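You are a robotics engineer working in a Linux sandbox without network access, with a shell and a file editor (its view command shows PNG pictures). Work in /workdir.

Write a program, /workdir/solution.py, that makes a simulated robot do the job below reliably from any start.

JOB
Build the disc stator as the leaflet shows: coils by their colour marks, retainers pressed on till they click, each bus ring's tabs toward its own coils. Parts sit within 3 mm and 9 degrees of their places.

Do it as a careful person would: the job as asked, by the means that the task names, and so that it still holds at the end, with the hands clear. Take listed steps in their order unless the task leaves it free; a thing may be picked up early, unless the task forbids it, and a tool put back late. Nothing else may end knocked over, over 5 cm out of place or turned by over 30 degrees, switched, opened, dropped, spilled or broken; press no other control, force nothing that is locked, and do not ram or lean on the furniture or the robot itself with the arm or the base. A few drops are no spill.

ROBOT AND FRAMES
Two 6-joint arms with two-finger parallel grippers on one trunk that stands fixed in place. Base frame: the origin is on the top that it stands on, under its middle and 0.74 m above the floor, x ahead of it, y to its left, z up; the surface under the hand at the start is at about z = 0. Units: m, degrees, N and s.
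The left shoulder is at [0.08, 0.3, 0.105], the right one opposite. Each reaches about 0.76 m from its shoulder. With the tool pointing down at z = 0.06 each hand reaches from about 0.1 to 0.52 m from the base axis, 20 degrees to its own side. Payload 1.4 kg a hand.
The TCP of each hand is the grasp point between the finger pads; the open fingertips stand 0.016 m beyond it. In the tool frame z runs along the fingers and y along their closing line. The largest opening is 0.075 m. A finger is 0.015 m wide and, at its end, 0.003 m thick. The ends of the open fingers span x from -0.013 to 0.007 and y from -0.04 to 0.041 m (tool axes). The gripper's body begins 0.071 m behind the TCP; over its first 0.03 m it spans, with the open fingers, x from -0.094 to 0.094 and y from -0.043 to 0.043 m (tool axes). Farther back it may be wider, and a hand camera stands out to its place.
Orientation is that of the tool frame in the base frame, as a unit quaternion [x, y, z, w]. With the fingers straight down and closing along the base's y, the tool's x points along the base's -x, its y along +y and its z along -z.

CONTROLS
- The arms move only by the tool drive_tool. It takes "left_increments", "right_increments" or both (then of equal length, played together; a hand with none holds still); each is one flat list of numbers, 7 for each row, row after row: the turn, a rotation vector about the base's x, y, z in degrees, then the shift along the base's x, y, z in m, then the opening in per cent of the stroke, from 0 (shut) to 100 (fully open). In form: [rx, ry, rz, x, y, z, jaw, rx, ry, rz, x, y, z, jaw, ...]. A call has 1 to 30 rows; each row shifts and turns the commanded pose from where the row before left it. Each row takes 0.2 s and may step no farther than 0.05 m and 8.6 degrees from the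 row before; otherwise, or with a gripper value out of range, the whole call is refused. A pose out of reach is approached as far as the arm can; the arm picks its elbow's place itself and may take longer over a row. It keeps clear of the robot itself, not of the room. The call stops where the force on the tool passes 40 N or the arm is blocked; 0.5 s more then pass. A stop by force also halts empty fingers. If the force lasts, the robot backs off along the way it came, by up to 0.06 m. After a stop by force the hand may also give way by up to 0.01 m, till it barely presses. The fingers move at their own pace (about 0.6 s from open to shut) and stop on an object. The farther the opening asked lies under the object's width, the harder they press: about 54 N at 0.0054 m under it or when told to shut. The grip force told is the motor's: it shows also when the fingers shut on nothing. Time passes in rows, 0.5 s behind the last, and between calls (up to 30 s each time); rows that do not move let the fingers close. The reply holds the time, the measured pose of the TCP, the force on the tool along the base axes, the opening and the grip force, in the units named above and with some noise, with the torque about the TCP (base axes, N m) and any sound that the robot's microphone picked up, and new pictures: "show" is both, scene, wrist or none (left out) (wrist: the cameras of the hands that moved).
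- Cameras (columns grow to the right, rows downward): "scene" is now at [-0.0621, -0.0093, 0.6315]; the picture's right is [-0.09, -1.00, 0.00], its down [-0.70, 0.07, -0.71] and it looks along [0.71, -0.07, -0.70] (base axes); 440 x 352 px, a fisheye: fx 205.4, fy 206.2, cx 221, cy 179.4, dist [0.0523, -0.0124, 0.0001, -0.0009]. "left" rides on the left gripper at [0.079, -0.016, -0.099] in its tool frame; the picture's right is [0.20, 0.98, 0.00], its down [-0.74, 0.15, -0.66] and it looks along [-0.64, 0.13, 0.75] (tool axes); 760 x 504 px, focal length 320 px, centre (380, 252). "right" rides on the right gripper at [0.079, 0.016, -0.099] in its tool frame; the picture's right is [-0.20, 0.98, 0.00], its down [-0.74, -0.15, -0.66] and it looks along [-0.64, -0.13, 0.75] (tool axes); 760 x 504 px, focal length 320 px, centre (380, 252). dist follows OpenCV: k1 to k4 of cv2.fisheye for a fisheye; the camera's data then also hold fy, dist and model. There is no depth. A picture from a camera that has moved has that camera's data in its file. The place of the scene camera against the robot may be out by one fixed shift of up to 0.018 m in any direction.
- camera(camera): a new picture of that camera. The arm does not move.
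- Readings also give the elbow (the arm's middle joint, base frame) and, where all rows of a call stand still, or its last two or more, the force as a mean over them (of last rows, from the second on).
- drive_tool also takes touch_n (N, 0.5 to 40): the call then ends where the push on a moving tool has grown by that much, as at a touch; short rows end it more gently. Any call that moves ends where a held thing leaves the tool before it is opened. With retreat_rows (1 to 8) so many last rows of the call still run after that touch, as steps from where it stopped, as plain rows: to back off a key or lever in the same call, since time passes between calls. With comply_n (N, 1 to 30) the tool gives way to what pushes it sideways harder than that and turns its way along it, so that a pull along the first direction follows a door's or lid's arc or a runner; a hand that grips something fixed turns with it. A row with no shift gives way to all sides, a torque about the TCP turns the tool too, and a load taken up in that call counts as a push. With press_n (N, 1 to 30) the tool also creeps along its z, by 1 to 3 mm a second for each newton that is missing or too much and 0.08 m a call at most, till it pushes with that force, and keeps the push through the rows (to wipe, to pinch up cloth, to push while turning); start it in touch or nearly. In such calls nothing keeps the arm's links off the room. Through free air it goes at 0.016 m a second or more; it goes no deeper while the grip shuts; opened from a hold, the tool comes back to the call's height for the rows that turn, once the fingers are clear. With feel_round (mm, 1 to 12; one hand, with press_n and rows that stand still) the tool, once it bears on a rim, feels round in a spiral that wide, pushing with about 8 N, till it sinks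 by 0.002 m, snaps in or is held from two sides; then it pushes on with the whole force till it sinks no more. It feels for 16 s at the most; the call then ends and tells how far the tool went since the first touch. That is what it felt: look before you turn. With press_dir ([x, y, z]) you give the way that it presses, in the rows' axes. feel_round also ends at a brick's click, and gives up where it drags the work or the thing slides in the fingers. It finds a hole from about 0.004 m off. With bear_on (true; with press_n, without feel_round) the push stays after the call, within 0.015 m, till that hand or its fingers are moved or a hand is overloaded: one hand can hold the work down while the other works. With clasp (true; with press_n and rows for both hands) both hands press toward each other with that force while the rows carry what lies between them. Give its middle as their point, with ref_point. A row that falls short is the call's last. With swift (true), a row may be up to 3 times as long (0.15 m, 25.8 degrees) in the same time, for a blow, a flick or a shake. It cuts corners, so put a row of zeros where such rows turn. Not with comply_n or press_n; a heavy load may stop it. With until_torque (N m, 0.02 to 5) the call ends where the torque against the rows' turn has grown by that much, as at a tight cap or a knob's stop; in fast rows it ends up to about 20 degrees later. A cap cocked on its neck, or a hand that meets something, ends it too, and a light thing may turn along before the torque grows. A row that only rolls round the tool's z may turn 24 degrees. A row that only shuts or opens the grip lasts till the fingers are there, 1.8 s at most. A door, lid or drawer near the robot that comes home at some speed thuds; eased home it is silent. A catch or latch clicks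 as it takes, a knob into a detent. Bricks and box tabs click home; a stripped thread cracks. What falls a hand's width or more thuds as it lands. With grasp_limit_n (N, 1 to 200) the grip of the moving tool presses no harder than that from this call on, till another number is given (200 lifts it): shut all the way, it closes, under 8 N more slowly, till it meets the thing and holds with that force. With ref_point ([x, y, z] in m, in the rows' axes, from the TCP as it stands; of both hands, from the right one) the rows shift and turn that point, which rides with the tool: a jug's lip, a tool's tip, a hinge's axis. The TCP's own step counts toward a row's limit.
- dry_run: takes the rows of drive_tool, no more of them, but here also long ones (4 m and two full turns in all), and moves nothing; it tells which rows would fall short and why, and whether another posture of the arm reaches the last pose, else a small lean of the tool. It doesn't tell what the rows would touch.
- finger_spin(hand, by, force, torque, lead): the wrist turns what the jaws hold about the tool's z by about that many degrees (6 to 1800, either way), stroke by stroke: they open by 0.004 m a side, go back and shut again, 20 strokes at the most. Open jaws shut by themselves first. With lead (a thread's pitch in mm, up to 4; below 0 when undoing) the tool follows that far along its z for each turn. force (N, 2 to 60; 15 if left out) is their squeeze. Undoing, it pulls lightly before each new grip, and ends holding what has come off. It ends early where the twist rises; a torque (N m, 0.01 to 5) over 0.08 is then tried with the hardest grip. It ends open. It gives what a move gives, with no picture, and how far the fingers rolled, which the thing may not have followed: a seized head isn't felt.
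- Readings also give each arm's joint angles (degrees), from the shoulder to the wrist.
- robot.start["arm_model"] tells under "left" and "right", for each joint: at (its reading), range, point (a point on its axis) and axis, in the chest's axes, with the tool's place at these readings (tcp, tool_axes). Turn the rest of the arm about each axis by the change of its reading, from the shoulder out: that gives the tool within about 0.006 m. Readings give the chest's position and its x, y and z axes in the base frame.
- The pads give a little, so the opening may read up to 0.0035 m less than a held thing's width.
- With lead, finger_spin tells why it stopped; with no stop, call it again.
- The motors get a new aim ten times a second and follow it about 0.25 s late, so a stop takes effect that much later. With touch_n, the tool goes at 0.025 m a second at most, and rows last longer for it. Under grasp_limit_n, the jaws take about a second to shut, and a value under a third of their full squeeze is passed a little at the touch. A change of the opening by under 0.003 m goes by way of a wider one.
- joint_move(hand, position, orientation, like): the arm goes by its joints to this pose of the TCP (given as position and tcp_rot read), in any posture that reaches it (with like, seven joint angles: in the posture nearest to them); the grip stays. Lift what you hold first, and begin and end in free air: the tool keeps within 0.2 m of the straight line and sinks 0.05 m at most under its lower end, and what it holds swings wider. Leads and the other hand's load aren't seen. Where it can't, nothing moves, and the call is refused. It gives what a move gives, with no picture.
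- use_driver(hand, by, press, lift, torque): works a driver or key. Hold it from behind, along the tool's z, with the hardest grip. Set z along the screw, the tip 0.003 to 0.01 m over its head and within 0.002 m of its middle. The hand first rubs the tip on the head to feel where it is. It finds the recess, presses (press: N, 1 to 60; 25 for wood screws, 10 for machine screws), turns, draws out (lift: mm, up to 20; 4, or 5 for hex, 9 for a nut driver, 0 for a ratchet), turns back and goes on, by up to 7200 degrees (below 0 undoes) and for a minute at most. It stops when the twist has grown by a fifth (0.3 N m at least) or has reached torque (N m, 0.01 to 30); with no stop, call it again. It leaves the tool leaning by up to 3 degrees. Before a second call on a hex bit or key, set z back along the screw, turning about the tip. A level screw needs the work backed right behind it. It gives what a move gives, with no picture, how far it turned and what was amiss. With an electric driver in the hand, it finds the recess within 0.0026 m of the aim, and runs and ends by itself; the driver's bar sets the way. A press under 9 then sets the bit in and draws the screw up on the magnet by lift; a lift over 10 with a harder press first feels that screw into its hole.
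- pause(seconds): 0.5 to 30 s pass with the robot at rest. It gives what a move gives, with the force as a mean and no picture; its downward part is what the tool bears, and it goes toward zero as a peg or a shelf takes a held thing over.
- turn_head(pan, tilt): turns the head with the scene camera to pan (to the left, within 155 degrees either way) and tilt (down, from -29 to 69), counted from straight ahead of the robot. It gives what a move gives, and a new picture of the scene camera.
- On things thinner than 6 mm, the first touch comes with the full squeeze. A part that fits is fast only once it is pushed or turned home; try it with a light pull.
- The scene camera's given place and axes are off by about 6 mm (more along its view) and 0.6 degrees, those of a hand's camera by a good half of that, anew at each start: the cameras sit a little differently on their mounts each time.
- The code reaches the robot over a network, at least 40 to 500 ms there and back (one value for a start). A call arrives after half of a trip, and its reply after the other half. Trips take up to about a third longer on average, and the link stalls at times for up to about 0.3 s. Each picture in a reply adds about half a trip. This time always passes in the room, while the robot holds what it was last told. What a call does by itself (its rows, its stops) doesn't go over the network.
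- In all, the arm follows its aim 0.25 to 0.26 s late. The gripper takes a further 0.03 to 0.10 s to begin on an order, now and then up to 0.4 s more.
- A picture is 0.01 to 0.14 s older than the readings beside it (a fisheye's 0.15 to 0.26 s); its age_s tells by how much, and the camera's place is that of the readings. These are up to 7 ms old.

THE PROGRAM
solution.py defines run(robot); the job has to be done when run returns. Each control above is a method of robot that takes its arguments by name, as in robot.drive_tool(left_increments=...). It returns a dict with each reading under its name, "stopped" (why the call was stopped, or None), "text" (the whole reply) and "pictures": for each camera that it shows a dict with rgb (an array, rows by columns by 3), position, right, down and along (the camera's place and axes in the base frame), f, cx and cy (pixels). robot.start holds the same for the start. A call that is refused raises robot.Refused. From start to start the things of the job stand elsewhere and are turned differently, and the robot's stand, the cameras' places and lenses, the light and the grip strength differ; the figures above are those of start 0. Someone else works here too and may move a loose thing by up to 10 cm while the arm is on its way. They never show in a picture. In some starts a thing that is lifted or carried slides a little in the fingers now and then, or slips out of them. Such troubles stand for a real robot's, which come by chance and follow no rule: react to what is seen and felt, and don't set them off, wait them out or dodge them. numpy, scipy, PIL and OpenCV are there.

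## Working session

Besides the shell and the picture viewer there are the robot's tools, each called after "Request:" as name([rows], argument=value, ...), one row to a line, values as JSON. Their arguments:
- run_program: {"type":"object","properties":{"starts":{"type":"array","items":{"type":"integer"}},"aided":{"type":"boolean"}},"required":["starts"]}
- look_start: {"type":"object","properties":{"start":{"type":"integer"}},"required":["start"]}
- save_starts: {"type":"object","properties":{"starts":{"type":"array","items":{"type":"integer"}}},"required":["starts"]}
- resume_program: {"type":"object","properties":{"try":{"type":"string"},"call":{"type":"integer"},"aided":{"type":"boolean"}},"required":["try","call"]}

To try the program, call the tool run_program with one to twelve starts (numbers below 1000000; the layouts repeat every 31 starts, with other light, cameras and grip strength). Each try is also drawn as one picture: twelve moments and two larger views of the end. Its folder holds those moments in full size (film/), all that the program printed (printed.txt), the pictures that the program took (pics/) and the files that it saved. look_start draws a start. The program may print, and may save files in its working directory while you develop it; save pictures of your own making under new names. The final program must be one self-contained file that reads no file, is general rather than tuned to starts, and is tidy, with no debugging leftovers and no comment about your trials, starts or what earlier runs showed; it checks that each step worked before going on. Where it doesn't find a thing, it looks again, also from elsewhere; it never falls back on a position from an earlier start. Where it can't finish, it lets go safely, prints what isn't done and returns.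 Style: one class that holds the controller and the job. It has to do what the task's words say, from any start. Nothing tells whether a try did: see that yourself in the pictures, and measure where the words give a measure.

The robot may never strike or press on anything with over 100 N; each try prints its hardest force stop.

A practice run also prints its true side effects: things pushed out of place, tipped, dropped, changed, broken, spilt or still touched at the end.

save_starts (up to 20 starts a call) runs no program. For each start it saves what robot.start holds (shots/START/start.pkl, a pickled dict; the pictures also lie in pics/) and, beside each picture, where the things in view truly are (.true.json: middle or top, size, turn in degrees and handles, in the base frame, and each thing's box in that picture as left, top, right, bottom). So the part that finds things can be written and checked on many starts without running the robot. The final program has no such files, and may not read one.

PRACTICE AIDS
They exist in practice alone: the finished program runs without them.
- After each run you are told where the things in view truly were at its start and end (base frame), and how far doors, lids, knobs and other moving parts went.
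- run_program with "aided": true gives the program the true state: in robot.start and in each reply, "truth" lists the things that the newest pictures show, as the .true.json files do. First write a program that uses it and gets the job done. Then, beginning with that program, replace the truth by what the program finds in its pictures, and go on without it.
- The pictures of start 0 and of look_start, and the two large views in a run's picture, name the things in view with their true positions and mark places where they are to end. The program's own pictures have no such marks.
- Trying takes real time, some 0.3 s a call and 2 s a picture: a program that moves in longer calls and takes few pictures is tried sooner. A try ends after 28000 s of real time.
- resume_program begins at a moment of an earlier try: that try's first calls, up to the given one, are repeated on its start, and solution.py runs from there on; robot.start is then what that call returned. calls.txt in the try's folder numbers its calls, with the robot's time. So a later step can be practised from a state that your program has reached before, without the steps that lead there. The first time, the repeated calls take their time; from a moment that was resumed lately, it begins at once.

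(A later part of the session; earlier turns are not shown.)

```bash
cd /workdir/src; cat b_vision.py
```

```text
# ---------------------------------------------------------------- vision

SURE = 0.62     # the share of a part's outline that a picture must confirm


def ramp(values, start, end):
    return np.clip((values - start) / (end - start), 0, 1)


def shades(rgb, table):
    """How much each pixel looks like each shade. The greys are judged against the bluish table."""
    red, green, blue = cv2.split(rgb + 2)
    top, low = np.maximum(np.maximum(red, green), blue), np.minimum(np.minimum(red, green), blue)
    hue = (green - blue) / np.maximum(red - blue, 1)
    light, warmth = green / float(table[1]), np.log(red / blue * float(table[2] / table[0]))
    ivory = np.maximum(ramp(light, 1.5, 2), ramp(warmth, 0.06, 0.16) * ramp(light, 0.35, 0.55))
    return [ramp(1 - np.maximum(green, blue) / red, 0.2, 0.6) * ramp(hue, 0.3, 0.15),
            ramp(1 - blue / np.minimum(red, green * 1.2), 0.25, 0.6) * ramp(hue, 0.45, 0.65),
            ramp(1 - red / blue, 0.4, 0.68),
            ivory * ramp(1 - low / top, 0.4, 0.28),
            ramp(1 - blue / red, 0.15, 0.4) * ramp(hue, 0.1, 0.22) * ramp(hue, 0.65, 0.5),
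            ramp(top / float(table.max()), 0.85, 0.45),
            ramp(np.abs(warmth), 0.13, 0.08) * ramp(light, 1.7, 1.4) * ramp(light, 0.3, 0.45),
            np.ones_like(red)]


def given_pose(picture):
    axes = np.c_[picture['right'], picture['down'], picture['along']]
    return frame(Rotation.from_matrix(axes).as_matrix(), picture['position'])


def make_view(picture, pose, table=None):
    """A picture with its camera's lens and pose."""
    rgb = picture['rgb'].astype(np.float32)
    view = Record(rgb=rgb, pose=pose, size=np.array(rgb.shape[1::-1]), dist=picture.get('dist'),
                  focal=np.array([picture['f'], picture.get('fy', picture['f'])]),
                  centre=np.array([picture['cx'], picture['cy']]) - 0.5)
    if table is None:
        pixels, shown = image_of(view, grid(0.01, 0.2, 0.45, 0) + (0.25, 0, 0))
        colours = sample(rgb, pixels[None, shown])[0] + 2
        bluest = np.argsort(colours[:, 0] / colours[:, 2])[len(colours) // 10:len(colours) // 2]
        table = np.median(colours[bluest], axis=0)
    view.table, view.shades = table, shades(rgb, table)
    return view


def project(view, points):
    """The pixels of points in the camera's frame."""
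    slopes = points[..., :2] / np.maximum(points[..., 2:], 1e-3)
    if view.dist is not None:
        radius = np.linalg.norm(slopes, axis=-1, keepdims=True) + 1e-9
        angle = np.arctan(radius)
        slopes = slopes * angle / radius * np.polyval([*view.dist[::-1], 1], angle ** 2)
    return slopes * view.focal + view.centre


def image_of(view, points):
    """The pixels of points in the base frame, and which of them lie in the picture."""
    local = apply(inverse(view.pose), points)
    pixels = project(view, local)
    return pixels, (local[:, 2] > 0.02) & (pixels > 4).all(1) & (pixels < view.size - 5).all(1)


def ground(view, pixel, height):
    """Where a pixel's ray meets a level plane."""
    slopes = (pixel - view.centre) / view.focal
    if view.dist is not None:
        slopes = cv2.fisheye.undistortPoints(slopes[None, None], np.eye(3), np.array(view.dist, float))[0, 0]
    ray = view.pose[:3, :3] @ np.r_[slopes, 1]
    return view.pose[:3, 3] + ray * (height - view.pose[2, 3]) / min(ray[2], -1e-3)


def sample(image, pixels):
    pixels = pixels.astype(np.float32)
    return cv2.remap(image, pixels[..., 0], pixels[..., 1], cv2.INTER_LINEAR, borderMode=cv2.BORDER_REPLICATE)


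def hidden(view, points, things, margin):
    """Which points lie behind any of the things, given as shape and pose and grown by the margin."""
    covered = np.zeros(len(points), bool)
    for shape, pose in things:
        local, eye = apply(inverse(pose), points), apply(inverse(pose), view.pose[:3, 3])
        for planes in shape.bodies:
            here, there = (place @ planes[:, :3].T + planes[:, 3] - margin for place in (local, eye))
            near = np.flatnonzero(~covered & ~((here > 0) & (there > 0)).any(1))
            here = here[near]
            share = here / np.where(np.abs(here - there) < 1e-9, 1e-9, here - there)
            covered[near] = np.where(here > 0, share, 0).max(1) < np.where(there > 0, share, 1).min(1)
    return covered


def facing(view, shape, pose):
    """The edge samples that lie on the side of their shape where they show."""
    rays = apply(inverse(pose), view.pose[:3, 3]) - shape.edges[:, :3]
    return shape.edges[((shape.edges[:, 9:15].reshape(-1, 2, 3) * rays[:, None]).sum(2) >= 0).all(1)]


def visible(view, shape, pose, others):
    """The edge samples that the picture should show."""
    rows = facing(view, shape, pose)
    rows = rows[image_of(view, apply(pose, rows[:, :3]))[1]]
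    for things, ahead, margin in ((others, 3, 1), ([(shape, pose)], 0, -0.3), ([(shape, pose)], 12, 0.8)):
        rays = view.pose[:3, 3] - apply(pose, rows[:, :3])
        points = view.pose[:3, 3] - rays * (1 - ahead * MM / np.linalg.norm(rays, axis=1, keepdims=True))
        rows = rows[~hidden(view, points, things, margin * MM)]
    return rows


def directions(view, rows):
    """The pixels of edge samples in the camera's frame, with the directions along and out of their outline."""
    pixels = project(view, rows[:, :3])
    along, out = (project(view, rows[:, :3] + 1e-4 * way) - pixels for way in (rows[:, 3:6], rows[:, 6:9]))
    along /= np.linalg.norm(along, axis=1, keepdims=True) + 1e-12
    normals = along[:, ::-1] * (1, -1)
    return pixels, along, normals * np.where((normals * out).sum(1, keepdims=True) < 0, -1, 1)


def find_edges(view, rows, reach):
    """Seeks each edge sample (in the camera's frame) across its outline, up to so many pixels away.
    Gives the pixels, the outline's normals and which samples were found."""
    pixels, along, normals = directions(view, rows)
    steps = np.arange(-reach - 2.5, reach + 2.6, 0.5)
    lines = pixels[:, None] + steps[:, None] * normals[:, None]
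    rgb = sum(sample(view.rgb, lines + side * along[:, None]) for side in (-0.8, 0, 0.8)) / 3
    like = np.zeros(lines.shape[:2])
    for shade in np.unique(rows[:, 15]).astype(int):
        like[rows[:, 15] == shade] = sample(view.shades[shade], lines[rows[:, 15] == shade])
    slope = np.linalg.norm(rgb[:, 2:] - rgb[:, :-2], axis=2)
    before, here, after = slope[:, 2:-4], slope[:, 3:-3], slope[:, 4:-2]
    belongs = like[:, :-8] - rows[:, 16:] * like[:, 8:]
    peak = (here >= before) & (here > after) & (belongs > 0.3) & (here > 4)
    score = peak * np.sqrt(here) * belongs * np.exp(-0.5 * (steps[4:-4] / reach) ** 2)
    best = np.arange(len(rows)), score.argmax(1)
    bend = np.minimum(before[best] - 2 * here[best] + after[best], -1e-6)
    shift = steps[4:-4][best[1]] + 0.25 * (before[best] - after[best]) / bend
    return pixels + shift[:, None] * normals, normals, score[best] > 0


def fit(view, shape, pose, others, spread, reaches=(8, 5, 3, 2, 2)):
    """Fits a shape's edges to the picture, from a pose that may be off by the spread (mm and degrees,
    in the base's axes). Gives the pose, its information matrix and how many of the visible samples agree."""
    first, back, axes = pose, inverse(view.pose), np.kron(np.eye(2), pose[:3, :3])
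    prior = axes.T @ np.diag(np.r_[np.multiply(spread[:3], MM), np.radians(spread[3:])] ** -2) @ axes
    for reach in reaches:
        rows = visible(view, shape, pose, others)
        rows = rows[(rows[:, 16] > 0) | (reach <= 3)]
        if len(rows) < 8:
            return Record(pose=first, information=np.zeros((6, 6)), count=0, share=0)
        pixels, normals, found = find_edges(view, moved(back @ pose, rows), reach)
        points, pixels, normals = rows[found, :3], pixels[found], normals[found]
        scale = max(0.35, reach / 5)
        for _ in range(4):
            local = apply(back @ pose, points)
            errors = ((project(view, local) - pixels) * normals).sum(1)
            slopes = np.c_[normals, -(normals * local[:, :2]).sum(1) / local[:, 2]] * view.focal[0] / local[:, 2:]
            slopes = slopes @ (back @ pose)[:3, :3]
            jacobian = np.c_[slopes, np.cross(points, slopes)]
            weighted = jacobian.T / (1 + (errors / scale) ** 2) / (3 * scale) ** 2
            information = weighted @ jacobian
            pose = pose @ nudge(-np.linalg.solve(information + prior, weighted @ errors + prior @ offset(first, pose)))
    count = int((np.abs(errors) < 1).sum())
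    return Record(pose=pose, information=information, count=count, share=count / len(rows))


def search(view, shape, poses, shifts, depth, others=None):
    """Moves each pose by the shift at which the shape's outline best divides its shades from their
    surroundings, judged so deep on either side. Gives the scores and poses, the best first."""
    back, ranked = inverse(view.pose), []
    steps = (shifts @ back[:3, :3].T)[:, None]
    for pose in poses:
        rows = facing(view, shape, pose) if others is None else visible(view, shape, pose, others)
        rows = moved(back @ pose, rows[rows[:, 16] > 0])
        rows = rows[np.linspace(0, len(rows) - 1, min(len(rows), 48)).astype(int)]
        aside = np.c_[directions(view, rows)[2], np.zeros(len(rows))] * depth
        score = np.zeros(len(shifts))
        for shade, side in product(np.unique(rows[:, 15]).astype(int), (1, -1)):
            points = (rows[:, :3] - side * aside)[rows[:, 15] == shade]
            score += side * sample(view.shades[shade], project(view, points + steps)).sum(1)
        ranked.append((score.max() / 48, frame(place=shifts[score.argmax()]) @ pose))
    return sorted(ranked, key=lambda entry: -entry[0])


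def sign_score(view, shape, pose, others):
    """From -1 if the picture lacks the features that tell a part's top from its bottom, to 1 if it shows them."""
    rows = moved(inverse(view.pose) @ pose, visible(view, shape.signs, pose, others))
    if not len(rows):
        return 0
    pixels, _, normals = directions(view, rows)
    radius = np.linalg.norm(rows[:, 6:9], axis=1) * view.focal[0] / rows[:, 2]
    lines = [pixels[:, None] + (np.arange(-1.5, 1.6, 0.5) + side * radius[:, None])[..., None] * normals[:, None]
             for side in (-1, 0, 1)]
    left, middle, right = (np.log(sample(view.rgb, line) + 20) for line in lines)
    contrast = np.minimum(*(np.linalg.norm(middle - side, axis=2) for side in (left, right))).max(1)
    return np.clip(2 * contrast / rows[:, 16] - 2, -1, 1).sum() / len(shape.signs.edges)


def right_way_up(view, shape, pose, others):
    """The pose, or the one with top and bottom exchanged, as the outline is the same for both."""
    scores = [sign_score(view, shape, option, others) + 0.8 * bool(rest_of(shape, option)) + 0.05 * option[2, 2]
              for option in (pose, pose @ FLIP)]
    return pose if scores[0] + 0.08 > scores[1] else pose @ FLIP


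def blobs(view, shade, known, anywhere=False):
    """The pixels of patches of one shade that have about the size of a part and aren't known things, the
    largest first. Unless sought anywhere, they must have table around them."""
    mask = (view.shades[shade] > 0.5).astype(np.uint8)
    for patch in (apply(pose, patch) for shape, pose in known for patch in shape.patches):
        pixels, shown = image_of(view, patch)
        if shown.any():
            hull = cv2.convexHull(np.clip(pixels, -3000, 3000).round().astype(np.int32))
            cv2.polylines(cv2.fillConvexPoly(mask, hull, 0), [hull], True, 0, 5)
    if shade == WHITE:
        whole = mask = mask & (view.rgb[..., 1] > 1.5 * view.table[1])
    else:
        mask = cv2.morphologyEx(mask, cv2.MORPH_OPEN, np.ones((2, 2)))
        whole = mask | cv2.dilate(mask, np.ones((view.size[0] // 12,) * 2)) & (view.shades[COPPER] > 0.5)
    count, labels, stats, centres = cv2.connectedComponentsWithStats(cv2.morphologyEx(whole, cv2.MORPH_CLOSE, np.ones((3, 3))))
    areas = np.bincount(labels[mask > 0], minlength=count)
    for label in sorted(range(1, count), key=lambda label: -areas[label]):
        place, area = ground(view, centres[label], 0.012), areas[label]
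        size = area * (np.linalg.norm(place - view.pose[:3, 3]) / view.focal[0] / MM) ** 2
        likely = 80 < size < 7000 if shade != WHITE else 120 < size < 3000 and area > 0.2 * stats[label, 2:4].max() ** 2
        if likely and area >= 6 and not hidden(view, place[None], [thing for thing in known if thing[0] is LEAFLET], 0):
            around = image_of(view, place + lifted(polygon(42, 24), 0))[0]
            if anywhere or sample(view.shades[TABLE], around[None]).mean() > 0.3:
                yield centres[label]


def guesses(view, shape, pixel, anywhere):
    """Ever wider sets of poses for a part seen at a pixel: upright, lying on the table, lying on anything."""
    for rests in (shape.rests[:1], shape.rests[1:]):
        poses = [standing(shape, flat(yaw=yaw) @ aligning(rest.up, UP))
                 for rest in rests for yaw in range(0, shape.repeat if rest.turns == 0 else 360, 15)]
        yield [frame(pose[:3, :3], ground(view, pixel, pose[2, 3])) for pose in poses], (10, 10, 6, 2, 2, 15)
    if anywhere:
        turns = [flat(yaw=yaw) @ nudge([0, 0, 0, 0, np.radians(tilt), 0]) @ flat(yaw=roll - yaw)
                 for tilt in range(0, 91, 18) for yaw in np.arange(0, 360, 18 / max(np.sin(np.radians(tilt)), 0.05))
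                 for roll in range(0, shape.repeat, 18)]
        yield [frame(place=ground(view, pixel, height)) @ turn
               for height in (0.02, 0.045) for turn in turns], (15, 15, 15, 15, 15, 15)


def identify(view, shapes, pixel, others, anywhere=False):
    """Which of the shapes the picture shows about that pixel, with its fit."""
    best = Record(shape=None, share=SURE)
    for stage in zip(*(guesses(view, shape, pixel, anywhere) for shape in shapes)):
        for shape, (poses, spread) in zip(shapes, stage):
            ranked = search(view, shape, poses, grid(2.5 * MM, 20 * MM, 20 * MM, 0), 1.2 * MM)
            for score, pose in ranked[:2 + int(len(poses) ** 0.5 / 2)]:
                if score > 0.2:
                    found = fit(view, shape, pose, others, spread, (8, 5, 4, 3, 2, 2))
                    if found.share > best.share and found.count >= 30:
                        best = Record(shape=shape, pose=found.pose, share=found.share)
        if best.share > 0.88:
            break
    return best
```

```bash
cd /workdir/src; cat c_arm.py
```

```text
# ---------------------------------------------------------------- arms

JOINTS = [0, 1, 3, 4, 5, 6]
STROKE = 0.075
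CRUISE, RADII = 0.11, (0.2, 0.38)       # the height and the distances from its base at which a hand travels
HOVER = 0.04                            # how far over its grip a hand looks at a part
CARRY = 0.07                            # a part's height over the place where it is to be set down
PLAY = 0.012                            # how much wider than a part the fingers come down on it
PITCHES = (0, 12, -15, 24, -30, 34, -38, 43, -43)
TURN_COST = 40                          # what each turn weighs that a part needs to get upright


def describe_arm(start, name):
    """An arm's model and state. Shift, bias and tip correct the model at its base, joints and tool.
    Mount and eye are the camera in the tool's frame, as it is told and as it is."""
    model, chest = start['arm_model'][name], np.array(start['chest position'])
    axes, points = np.array(model['axis'])[JOINTS], np.array(model['point'])[JOINTS] + chest
    limits = np.radians(model['range'])[JOINTS] + np.radians([2, -2])
    limits[2, 0] = np.radians(30)
    home = np.radians(model['at'])[JOINTS]
    mount = inverse(read_pose(start, name)) @ given_pose(start['pictures'][name])
    return Record(name=name, axes=axes / np.linalg.norm(axes, axis=1, keepdims=True), points=points, home=home,
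                  tool=frame(Rotation.from_matrix(np.transpose(model['tool_axes'])).as_matrix(), model['tcp'] + chest),
                  base=flat(*points[0, :2]), side=np.sign(points[0, 1]), limits=limits, shift=flat(), bias=np.zeros(6),
                  tip=flat(), mount=mount, eye=mount, angles=home, width=STROKE, opening=STROKE, held=None)


def read_pose(reply, name):
    return frame(Rotation.from_quat(reply[f'{name}_tcp_rot']).as_matrix(), reply[f'{name}_position'])


def chain(arm, angles):
    """The uncorrected model's tool pose, with the joints' axes and points."""
    pose, axes, points = np.eye(4), [], []
    for axis, point, angle in zip(arm.axes, arm.points, angles - arm.home):
        axes.append(pose[:3, :3] @ axis)
        points.append(apply(pose, point))
        turn = spin(axis * angle)
        pose = pose @ frame(turn, point - turn @ point)
    return pose @ arm.tool, np.array(axes), np.array(points)


def unchain(arm, goal, angles):
    """The angles near the given ones at which the uncorrected model has that pose, or None."""
    for _ in range(14):
        pose, axes, points = chain(arm, angles)
        turn = Rotation.from_matrix(goal[:3, :3] @ pose[:3, :3].T).as_rotvec()
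        error = np.r_[goal[:3, 3] - pose[:3, 3], 0.2 * turn]
        if np.linalg.norm(error) < 1e-5:
            return angles
        jacobian = np.c_[np.cross(axes, pose[:3, 3] - points), 0.2 * axes].T
        step = np.linalg.solve(jacobian.T @ jacobian + 1e-6 * np.eye(6), jacobian.T @ error)
        angles = angles + step * min(1, 0.5 / np.abs(step).max())
    return None


def tool_pose(arm, angles=None):
    """Where the fingers truly are at these readings."""
    return arm.shift @ chain(arm, (arm.angles if angles is None else angles) + arm.bias)[0] @ arm.tip


def solve(arm, goal, near=None, lenient=False):
    """The readings at which the fingers truly have that pose, or None if it is out of reach. Plans keep
    a margin that a lenient check, made on the way, does without."""
    wrist = apply(goal, np.array([-0.044, 0, -0.167])) - arm.base[:3, 3]
    if np.linalg.norm(wrist[:2]) > 0.62:
        return None
    if near is None:
        near = np.radians([-bearing(wrist), 35, 75, 65, 90, (bearing(-goal[:2, 0]) - bearing(wrist) + 180) % 360 - 180])
    angles = unchain(arm, inverse(arm.shift) @ goal @ inverse(arm.tip), near + arm.bias)
    return angles - arm.bias if angles is not None and leeway(arm, angles - arm.bias) > -1.5 * lenient else None


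def leeway(arm, angles):
    """How many degrees the joint that is nearest to a limit has left."""
    return np.degrees(np.minimum(angles - arm.limits[:, 0], arm.limits[:, 1] - angles).min())


def ascent(arm, angles, height):
    """The postures that lead up, as steeply as the arm can, to where a hand travels."""
    pose, path = tool_pose(arm, angles), [angles]
    for _ in range(70):
        out = pose[:3, 3] * (1, 1, 0) - arm.base[:3, 3]
        radius = np.linalg.norm(out)
        low, aside = pose[2, 3] < height - 0.005, not RADII[0] <= radius <= RADII[1]
        across = frame(place=out / radius * (0.01 if radius < RADII[0] else -0.01)) @ pose
        upright = pose @ nudge(0.05 / (np.hypot(*pose[2, :2]) + 1e-9) * np.r_[0, 0, 0, pose[2, 1], -pose[2, 0], 0])
        steps = (low, raised(pose, 0.01)), (aside, across), ((low or aside) and pose[2, 2] > -0.998, upright), (low, across)
        for pose in (step for wanted, step in steps if wanted):
            angles = solve(arm, pose, path[-1])
            if angles is not None:
                path.append(angles)
                break
        else:
            break
    return path


def route(arm, goal):
    """The postures that lead up, across and down to the given one."""
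    hang = apply(arm.held.pose, arm.held.shape.corners)[:, 2].max() if arm.held else 0
    height = CRUISE + max(0, hang - 0.03)
    up, down = ascent(arm, arm.angles, height), ascent(arm, goal, height)
    for angles in np.linspace(up[-1], down[-1], 8)[1:-1]:
        pose = tool_pose(arm, angles)
        higher = solve(arm, raised(pose, max(0, height - 0.005 - pose[2, 3])), angles)
        up.append(angles if higher is None else higher)
    return up[1:] + down[::-1]


def backed(tool, distance):
    """A tool's pose moved up, square to the fingers' closing line."""
    up = UP - tool[:3, 1] * tool[2, 1]
    return frame(place=distance * up / np.linalg.norm(up)) @ tool


def grip_pose(pose, way, pitch):
    """The tool in the frame of a part that lies so, for one of its grips and a forward pitch of the fingers."""
    upright = pose[2, 2] > 0.9
    ahead = np.cross(way.axis, UP if upright else pose[2, :3])
    ahead /= np.linalg.norm(ahead)
    aim, depth = (np.interp(pitch, (-30, 0, 30), (-6, -1.5, 6)), way.depth) if upright else (0, 4 * MM)
    tool = pointing(0, pitch)
    tip = apply(tool, np.array([[-5.9, 0, 16], [6, 0, 16], [aim, 0, 16]]) * MM)
    return (frame(np.c_[ahead, way.axis, np.cross(ahead, way.axis)], way.centre)
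            @ flat(-tip[2, 0], z=-depth - tip[:2, 2].min()) @ tool)


def headroom(tool, opening):
    """How far the hand keeps over the table."""
    return min(apply(tool, finger_points(opening))[:, 2].min(), apply(tool, HAND_POINTS)[:, 2].min() - 3 * MM)


def clearance(points, things):
    """How far the points keep from the things, at the least."""
    gaps = [(apply(inverse(pose), points) @ planes[:, :3].T + planes[:, 3]).max(1).min()
            for shape, pose in things for planes in shape.bodies]
    return min(gaps, default=1)


def strain(arm, pose, openings, things, room, lenient=False):
    """How awkward a pose is for an arm: 0 with that much room all round, infinite if it can't be taken."""
    least = 0 if lenient else MM
    angles = solve(arm, pose, None, lenient) if headroom(pose, openings[-1]) > least else None
    if angles is None:
        return np.inf
    points = apply(pose, np.vstack([HAND_POINTS] + [finger_points(opening) for opening in openings]))
    gap = min(clearance(points, things), points[:len(HAND_POINTS), 2].min())
    return np.inf if gap < least else max(0, 1 - leeway(arm, angles) / 10) * 2 + max(0, 1 - gap / room) * 8


def stroke_strain(arm, pose, lift, *terms):
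    """The strain of coming down onto a pose from so much higher."""
    low = strain(arm, pose, *terms)
    return low if np.isinf(low) else low + strain(arm, backed(pose, lift), *terms)


def landings(shape, tool, width):
    """The poses in which a part so held can be let go on the table, each with the pose that it then tips
    into; the best first."""
    options, back = [], -tool[:3, 2]
    for way, share in product(shape.rests + [rest(back, 3, 0)], (0, 0.5, 1)):
        pitch = np.degrees(np.arccos(np.clip(way.up @ back, -1, 1)))
        slack = min(share * way.slack, pitch)
        if pitch - slack <= 44 and (slack > 0 or share == 0):
            up = spin(offset(flat(), aligning(way.up, back))[3:] * slack / max(pitch, 1e-6)) @ way.up
            pose = standing(shape, aligning(up, UP))
            if headroom(pose @ tool, width + PLAY) > MM:
                options.append(Record(pose=pose, final=standing(shape, pose @ aligning(way.up, up)),
                                      cost=TURN_COST * way.turns + (pitch - slack) / 6 + slack / 4))
    return sorted(options, key=lambda option: option.cost)
```

```bash
cd /workdir/src; sed -n 1,340p d_job.py
```

```text
# ---------------------------------------------------------------- the job

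class StatorBuilder:
    """Finds the parts, fits them to the yoke one by one and checks each. An action that goes wrong
    raises RuntimeError; the next one is then chosen from what the cameras show."""

    def __init__(self, robot):
        self.robot = robot
        self.arms = [describe_arm(robot.start, name) for name in ('left', 'right')]
        self.read(robot.start)
        self.tables = {}        # the table's colour as each camera sees it
        self.yoke = self.leaflet = None
        self.scene_shift = flat()
        self.stator = YOKE      # the yoke's shape with the parts that are on their seats
        self.loose = []         # the other things on the table, in the base frame
        self.lost = None        # where a part was when it got away
        self.missed = []        # the tool's poses at which the present part could not be gripped
        self.shifts = 0         # how often the present part has been set down
        self.seat_costs = {}
        self.sides = cycle((80, -80, 0))
        teeth = [flat(yaw=60 * k) @ flat(PIN_RADIUS * MM) for k in range(6)]
        seats = [(COILS[k % 3], teeth[k], COIL_SEAT) for k in (0, 3, 1, 4, 2, 5)]
        seats += [(RETAINER, tooth, TOOTH_TOP) for tooth in teeth]
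        seats += [(RINGS[colour], flat(yaw=60 * colour), HUB_TOP + 8 * colour) for colour in range(3)]
        self.seats = [Record(shape=shape, pose=raised(place, height * MM + shape.half)) for shape, place, height in seats]

    def build(self):
        try:
            self.prepare()
            while self.seats:
                self.fit_next()
        except (RuntimeError, LookupError, self.robot.Refused) as trouble:
            print(f'Stopped: {trouble}.')
        for arm in self.arms:
            with suppress(RuntimeError, self.robot.Refused):
                if arm.held:
                    self.set_down(arm)
            with suppress(RuntimeError, self.robot.Refused):
                self.park(arm)
        print('Not fitted: ' + ', '.join(seat.shape.name for seat in self.seats) if self.seats else 'The stator is built.')

    def prepare(self):
        for arm in self.arms:
            self.calibrate_camera(arm)
            self.park(arm)
        scene = self.scene_view()
        guess = self.find_yoke(scene)
        turns = [flat(0.58, 0.1, yaw=yaw) for yaw in range(-24, 25, 2)]
        self.leaflet = search(scene, LEAFLET, turns, grid(0.007, 0.15, 0.35, 0), 0.01)[0][1]
        places = [self.calibrate_arm(arm, guess) for arm in self.arms]
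        middle = np.mean(places, axis=0)
        for arm, place in zip(self.arms, places):
            arm.shift = frame(place=middle - place)
        self.scene_shift = frame(place=middle - guess[:3, 3])
        self.yoke, self.leaflet = frame(self.yoke[:3, :3], middle), self.scene_shift @ self.leaflet
        self.survey()

    def fit_next(self):
        """Works on till one more part is on its seat."""
        shape, count = self.seats[0].shape, len(self.seats)
        self.missed, self.shifts = [], 0
        for _ in range(40):
            try:
                self.advance(shape)
            except RuntimeError as trouble:
                print(f'Planning afresh for a {shape.name}: {trouble}.')
            if len(self.seats) < count:
                print(f'Fitted a {shape.name}.')
                return
        raise RuntimeError(f'a {shape.name} could not be fitted')

    def advance(self, shape):
        """Takes the next action that brings a part of that shape nearer to a seat."""
        self.seat_costs = {}
        arm = next((arm for arm in self.arms if arm.held), None)
        if arm is None:
            self.find(shape)
            if self.free(shape):
                self.pick(*self.choose_part(shape))
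            return
        seat = self.choose_seat(arm, arm.held.shape, inverse(arm.held.pose), arm.held.width)
        if arm.held.shape is shape and arm.held.tries < 2 and np.isfinite(seat.cost):
            arm.held.tries += 1
            self.insert(arm, seat.seat, seat.pose)
        else:
            self.set_down(arm)

    def free(self, shape):
        return [seat for seat in self.seats if seat.shape is shape]

    def spare(self, shape):
        return [part for part in self.loose if part.shape is shape]

    # ------------------------------------------------------------ motion

    def read(self, reply):
        self.reply = reply
        for arm in self.arms:
            told = np.radians(reply[f'{arm.name}_joint angles'])[JOINTS]
            angles = unchain(arm, read_pose(reply, arm.name), told)
            arm.angles, arm.width = told if angles is None else angles, reply[f'{arm.name}_grip_width']

    def drive(self, arm, postures, **options):
        """Sends one row for each posture, in the robot's steps of 0.1 mm and 0.1 degrees. Tells
        whether all of them ran."""
        rows, at = [], chain(arm, arm.angles)[0]
        for pose in (chain(arm, angles)[0] for angles in postures):
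            turn = Rotation.from_matrix(pose[:3, :3] @ at[:3, :3].T).as_rotvec(degrees=True).round(1)
            shift = (pose[:3, 3] - at[:3, 3]).round(4)
            at = frame(spin(np.radians(turn)) @ at[:3, :3], at[:3, 3] + shift)
            rows.append([*turn, *shift, 100 * arm.opening / STROKE])
        for first in range(0, len(rows), 30):
            increments = {f'{arm.name}_increments': np.ravel(rows[first:first + 30]).tolist()}
            self.read(self.robot.drive_tool(**increments, **options))
            if arm.held and (arm.width < 5 * MM or 'left the tool' in self.reply['text']):
                self.lost, arm.held = tool_pose(arm), None
                self.set_jaws(arm, STROKE)
                raise RuntimeError('it slipped out of the fingers')
            if self.reply['stopped']:
                return False
        return True

    def follow(self, arm, path, pace=0.04, **options):
        """Eases through the postures, at most so far a row."""
        knots = [arm.angles]
        for angles in path:
            knots += list(np.linspace(knots[-1], angles, 2 + int(np.abs(angles - knots[-1]).max() / 0.05))[1:])
        poses = [chain(arm, angles)[0] for angles in knots]
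        steps = np.array([offset(before, after) for before, after in zip(poses, poses[1:])])
        lengths = np.maximum(np.linalg.norm(steps[:, :3], axis=1), 0.32 * np.linalg.norm(steps[:, 3:], axis=1))
        along = np.r_[0, np.cumsum(lengths + 1e-9)]
        speeds = np.arange(1., int(along[-1] / pace) + 4)
        stations = np.cumsum(np.minimum(np.minimum(speeds, speeds[::-1]), 3))
        stations *= along[-1] / stations[-1]
        return self.drive(arm, np.transpose([np.interp(stations, along, joint) for joint in np.transpose(knots)]),
                          **options)

    def move(self, arm, *goals, pace=0.01, **options):
        """Goes straight from pose to pose, as far as they are in reach. Tells whether nothing stopped it."""
        path = [arm.angles]
        for pose in (start @ nudge(share * offset(start, goal)) for start, goal in zip((tool_pose(arm),) + goals, goals)
                     for share in np.linspace(0, 1, 2 + int(distance(start, goal) / 0.005))[1:]):
            angles = solve(arm, pose, path[-1], True)
            if angles is None:
                break
            path.append(angles)
        return self.follow(arm, path, pace, **options)

    def approach(self, arm, goal):
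        """Comes down onto a pose close by, as the sticky joints then come to rest alike each time."""
        above = backed(goal, max(5 * MM, tool_pose(arm)[2, 3] - goal[2, 3] - 2 * MM))
        return self.move(arm, above, goal, pace=0.003, touch_n=12)

    def travel(self, arm, goal):
        """Goes up, across and down to a pose, with the other arm parked."""
        for other in self.arms:
            if other is not arm:
                self.park(other)
        self.cross(arm, goal)

    def cross(self, arm, goal):
        angles = solve(arm, goal)
        if angles is None:
            raise RuntimeError('the place is out of reach')
        for _ in range(3):
            if self.follow(arm, route(arm, angles)) and np.abs(arm.angles - angles).max() < np.radians(4):
                return
            if self.reply['stopped'] and 'left the tool' not in self.reply['text']:
                break
        raise RuntimeError('the arm was held up on its way')

    def park(self, arm):
        goal = arm.base @ flat(yaw=40 * arm.side) @ flat(0.21, z=0.13) @ pointing(0)
        if distance(tool_pose(arm), goal) > 0.04:
            self.cross(arm, goal)

    def set_jaws(self, arm, opening):
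        arm.opening = min(opening, STROKE)
        self.drive(arm, [arm.angles] * 3)

    # ------------------------------------------------------------ calibration

    def calibrate_camera(self, arm):
        """Finds how the camera sits on its mount from the outline of the open fingers, over another
        background if need be."""
        picture, fingers = self.robot.start['pictures'][arm.name], finger_shape(arm.width)
        self.tables[arm.name] = make_view(picture, given_pose(picture)).table
        for heading in (30, -20, 60, 0):
            view = make_view(picture, arm.mount, self.tables[arm.name])
            guess = search(view, fingers, [flat()], grid(1.5 * MM, 12 * MM, 12 * MM, 12 * MM), MM)[0][1]
            found = fit(view, fingers, guess, [], (5, 5, 5, 0.25, 0.25, 0.25))
            if found.share > 0.85:
                arm.eye = inverse(found.pose) @ arm.mount
                return
            self.cross(arm, arm.base @ flat(yaw=heading * arm.side) @ flat(0.24, z=0.14) @ pointing(0))
            picture = self.robot.camera(camera=arm.name)['pictures'][arm.name]
        raise RuntimeError(f'the {arm.name} camera does not show its fingers')

    def find_yoke(self, scene):
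        turns = [flat(0.33, 0.05, yaw=yaw) for yaw in range(0, 180, 10)]
        for pan in (-15, 35, 10):
            score, pose = search(scene, YOKE, turns, grid(0.008, 0.22, 0.4, 0), 0.007)[0]
            if score > 0.25:
                turns = [pose @ flat(yaw=yaw) for yaw in range(-6, 7, 2)]
                return search(scene, YOKE, turns, grid(0.002, 0.01, 0.01, 0), 0.005)[0][1]
            scene = self.scene_view(pan)
        raise LookupError('the yoke is not in sight')

    def calibrate_arm(self, arm, guess):
        """Fits the errors of an arm's readings to views of the yoke from several postures. Gives the
        yoke's place as that arm has it."""
        sights, self.yoke = [], guess
        for turn, back, pitch, lean in ((0, 0.02, 0, 0), (55, 0.1, 10, 0), (95, 0.02, 0, 8), (0, 0.14, 5, -8),
                                        (-55, 0.08, 0, 8), (-95, 0.02, 0, -8), (-20, 0.06, 20, 0), (25, -0.03, 0, 0)):
            pose = self.viewpoint(arm, self.yoke, turn, back, pitch, lean)
            if pose is not None:
                with suppress(RuntimeError):
                    self.travel(arm, pose)
                view = self.snap(arm)
                found = self.seek_yoke(view, self.in_hand(arm), 0.06, 5)
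                if found.share > 0.6 and found.count > 60:
                    sights.append((arm.angles, inverse(view.pose) @ found.pose, found.information))
                    self.adjust(arm, sights, guess)
        if len(sights) < 2:
            raise LookupError(f'the {arm.name} hand does not find the yoke')
        return self.yoke[:3, 3]

    def adjust(self, arm, sights, guess):
        """Solves for the joints' offsets, the tool's offset and the yoke's place."""
        spread = np.r_[np.radians([1, 1, 1, 1.5, 2.5, 2.5]), [3 * MM] * 3, np.radians([0.4] * 3), 0.015, 0.015, 8]
        play = np.diag(np.r_[[0.6 * MM] * 3, np.radians([0.12] * 3)] ** 2)
        weights = [np.linalg.inv(np.linalg.cholesky(np.linalg.inv(information + np.eye(6)) + play))
                   for _, _, information in sights]

        def misfit(scaled):
            values = scaled * spread
            arm.bias, arm.tip = values[:6], arm.eye @ nudge(values[6:12]) @ inverse(arm.eye)
            self.yoke = guess @ flat(*values[12:14], yaw=values[14])
            return np.concatenate([weight @ offset(tool_pose(arm, angles) @ arm.eye @ seen, self.yoke)
                                   for weight, (angles, seen, _) in zip(weights, sights)] + [scaled])

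        return misfit(least_squares(misfit, np.zeros(15), loss='soft_l1', f_scale=2).x)

    # ------------------------------------------------------------ looking

    def snap(self, arm):
        picture = self.robot.camera(camera=arm.name)['pictures'][arm.name]
        angles = unchain(arm, given_pose(picture) @ inverse(arm.mount), arm.angles)
        arm.angles = arm.angles if angles is None else angles
        return make_view(picture, tool_pose(arm) @ arm.eye, self.tables[arm.name])

    def scene_view(self, pan=10):
        picture = self.robot.turn_head(pan=pan, tilt=58)['pictures']['scene']
        view = make_view(picture, self.scene_shift @ given_pose(picture), self.tables.get('scene'))
        self.tables['scene'] = view.table
        return view

    def in_hand(self, arm):
        """The fingers and what they hold, as shapes and poses."""
        tool = tool_pose(arm)
        return [(finger_shape(arm.width), tool)] + ([(arm.held.shape, tool @ arm.held.pose)] if arm.held else [])

    def known(self, without=None):
        """The things on the table whose shapes are known, with their poses."""
        parts = [(part.shape, part.pose) for part in self.loose if part is not without and part.shape is not LUMP]
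        return parts + [(self.stator, self.yoke), (LEAFLET, self.leaflet)]

    def obstacles(self, near, without=None):
        """Everything that stands on the table near a pose, as shapes and poses."""
        things = [(part.shape, self.grounded(part.shape, part.pose)) for part in self.loose if part is not without]
        things += [(self.stator, levelled(self.yoke)), (COLUMN, flat())] + [(COLUMN, arm.base) for arm in self.arms]
        return [(shape, pose) for shape, pose in things if apart(pose, near) < 0.25] + [(LEAFLET, self.leaflet)]

    def on_table(self, shape, pose):
        """Whether a loose part lies on the table alone."""
        return apart(pose, self.yoke) > YOKE_RADIUS and rest_of(shape, pose) is not None

    def grounded(self, shape, pose):
        """A loose part's pose without the error in height and tilt of the view that showed it."""
        return settled(shape, pose) if self.on_table(shape, pose) else pose

    def seek_yoke(self, view, others, span, tilt):
        turns = [levelled(self.yoke) @ flat(yaw=yaw) for yaw in range(-12, 13, 4)]
        guess = search(view, self.stator, turns, grid(0.003, span, span, 0), 0.003, others)[0][1]
        return fit(view, self.stator, guess, others, (10, 10, 3 * tilt, tilt, tilt, 5), (14, 10, 8, 5, 3, 2, 2))

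    def track_yoke(self, arm, view):
        """Updates the yoke's pose to what this view shows. Tells whether it was made out."""
        found = fit(view, self.stator, levelled(self.yoke), self.in_hand(arm), (4, 4, 3, 0.8, 0.8, 1.5))
        if found.share < 0.65:
            found = self.seek_yoke(view, self.in_hand(arm), 0.11, 2)
        if found.share > 0.6 and found.count >= 40:
            self.yoke = found.pose
        return self.yoke is found.pose

    def track_held(self, arm, view):
        """Updates how the held part lies in the fingers. Tells whether it was made out."""
        tool, held, fingers = tool_pose(arm), arm.held, self.in_hand(arm)[:1]
        found = fit(view, held.shape, tool @ held.pose, fingers, (0.7, 0.7, 0.7, 1, 1, 2))
        if found.share < 0.75:
            tip = flat(z=0.012)
            turns = [tool @ tip @ nudge([0, 0, 0, 0, pivot, 0]) @ inverse(tip) @ held.pose
                     for pivot in np.radians(np.arange(-42, 43, 6))]
            shifts = grid(1.5 * MM, 12 * MM, 1.5 * MM, 12 * MM) @ tool[:3, :3].T
            fits = [fit(view, held.shape, pose, fingers, (5, 5, 5, 10, 10, 10))
                    for _, pose in search(view, held.shape, turns, shifts, 1.2 * MM, fingers)[:4]]
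            found = max(fits + [found], key=lambda entry: entry.count * entry.share)
        if found.share > 0.55:
            held.pose = inverse(tool) @ found.pose
        return found.share > 0.55

    def viewpoint(self, arm, target, turn=0, back=0, pitch=0, lean=0):
        """A pose from which the hand's camera sees a place on the table, or None."""
        heading = bearing(target[:2, 3] - arm.base[:2, 3]) + turn
        for farther, pitched in product(np.arange(0, 0.25, 0.03), (pitch, pitch + 12)):
            pose = flat(*target[:2, 3], CRUISE, heading) @ flat(-back - farther) @ pointing(0, pitched, lean)
            if strain(arm, pose, [STROKE], self.obstacles(pose), 0.012) < 2:
                return pose
        return None

    def look_at(self, target, turn=0, sought=None):
        """Looks at a place with the nearer hand, from the given side if it can."""
        for arm, more in product(sorted(self.arms, key=lambda arm: apart(arm.base, target)), (0, 40, -40, 80, -80, 120, -120)):
            pose = self.viewpoint(arm, target, turn + more)
            if pose is not None:
                arm.opening = STROKE
                with suppress(RuntimeError):
                    self.travel(arm, pose)
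                self.notice(arm, self.snap(arm), sought)
                return

    def notice(self, arm, view, sought=None):
        """Updates all that a hand's view shows. A sought shape is also looked for on top of other things."""
        found = fit(view, LEAFLET, self.leaflet, self.in_hand(arm), (15, 15, 0.5, 0.2, 0.2, 3), (20, 10, 4, 2))
        if found.count >= 12 and found.share > 0.7:
            self.leaflet = levelled(found.pose)
        tracked = apart(self.yoke, view.pose) < 0.25 and image_of(view, self.yoke[None, :3, 3])[1] and self.track_yoke(arm, view)
        if tracked and sought is not RETAINER:
            for seat in self.free(sought):
```

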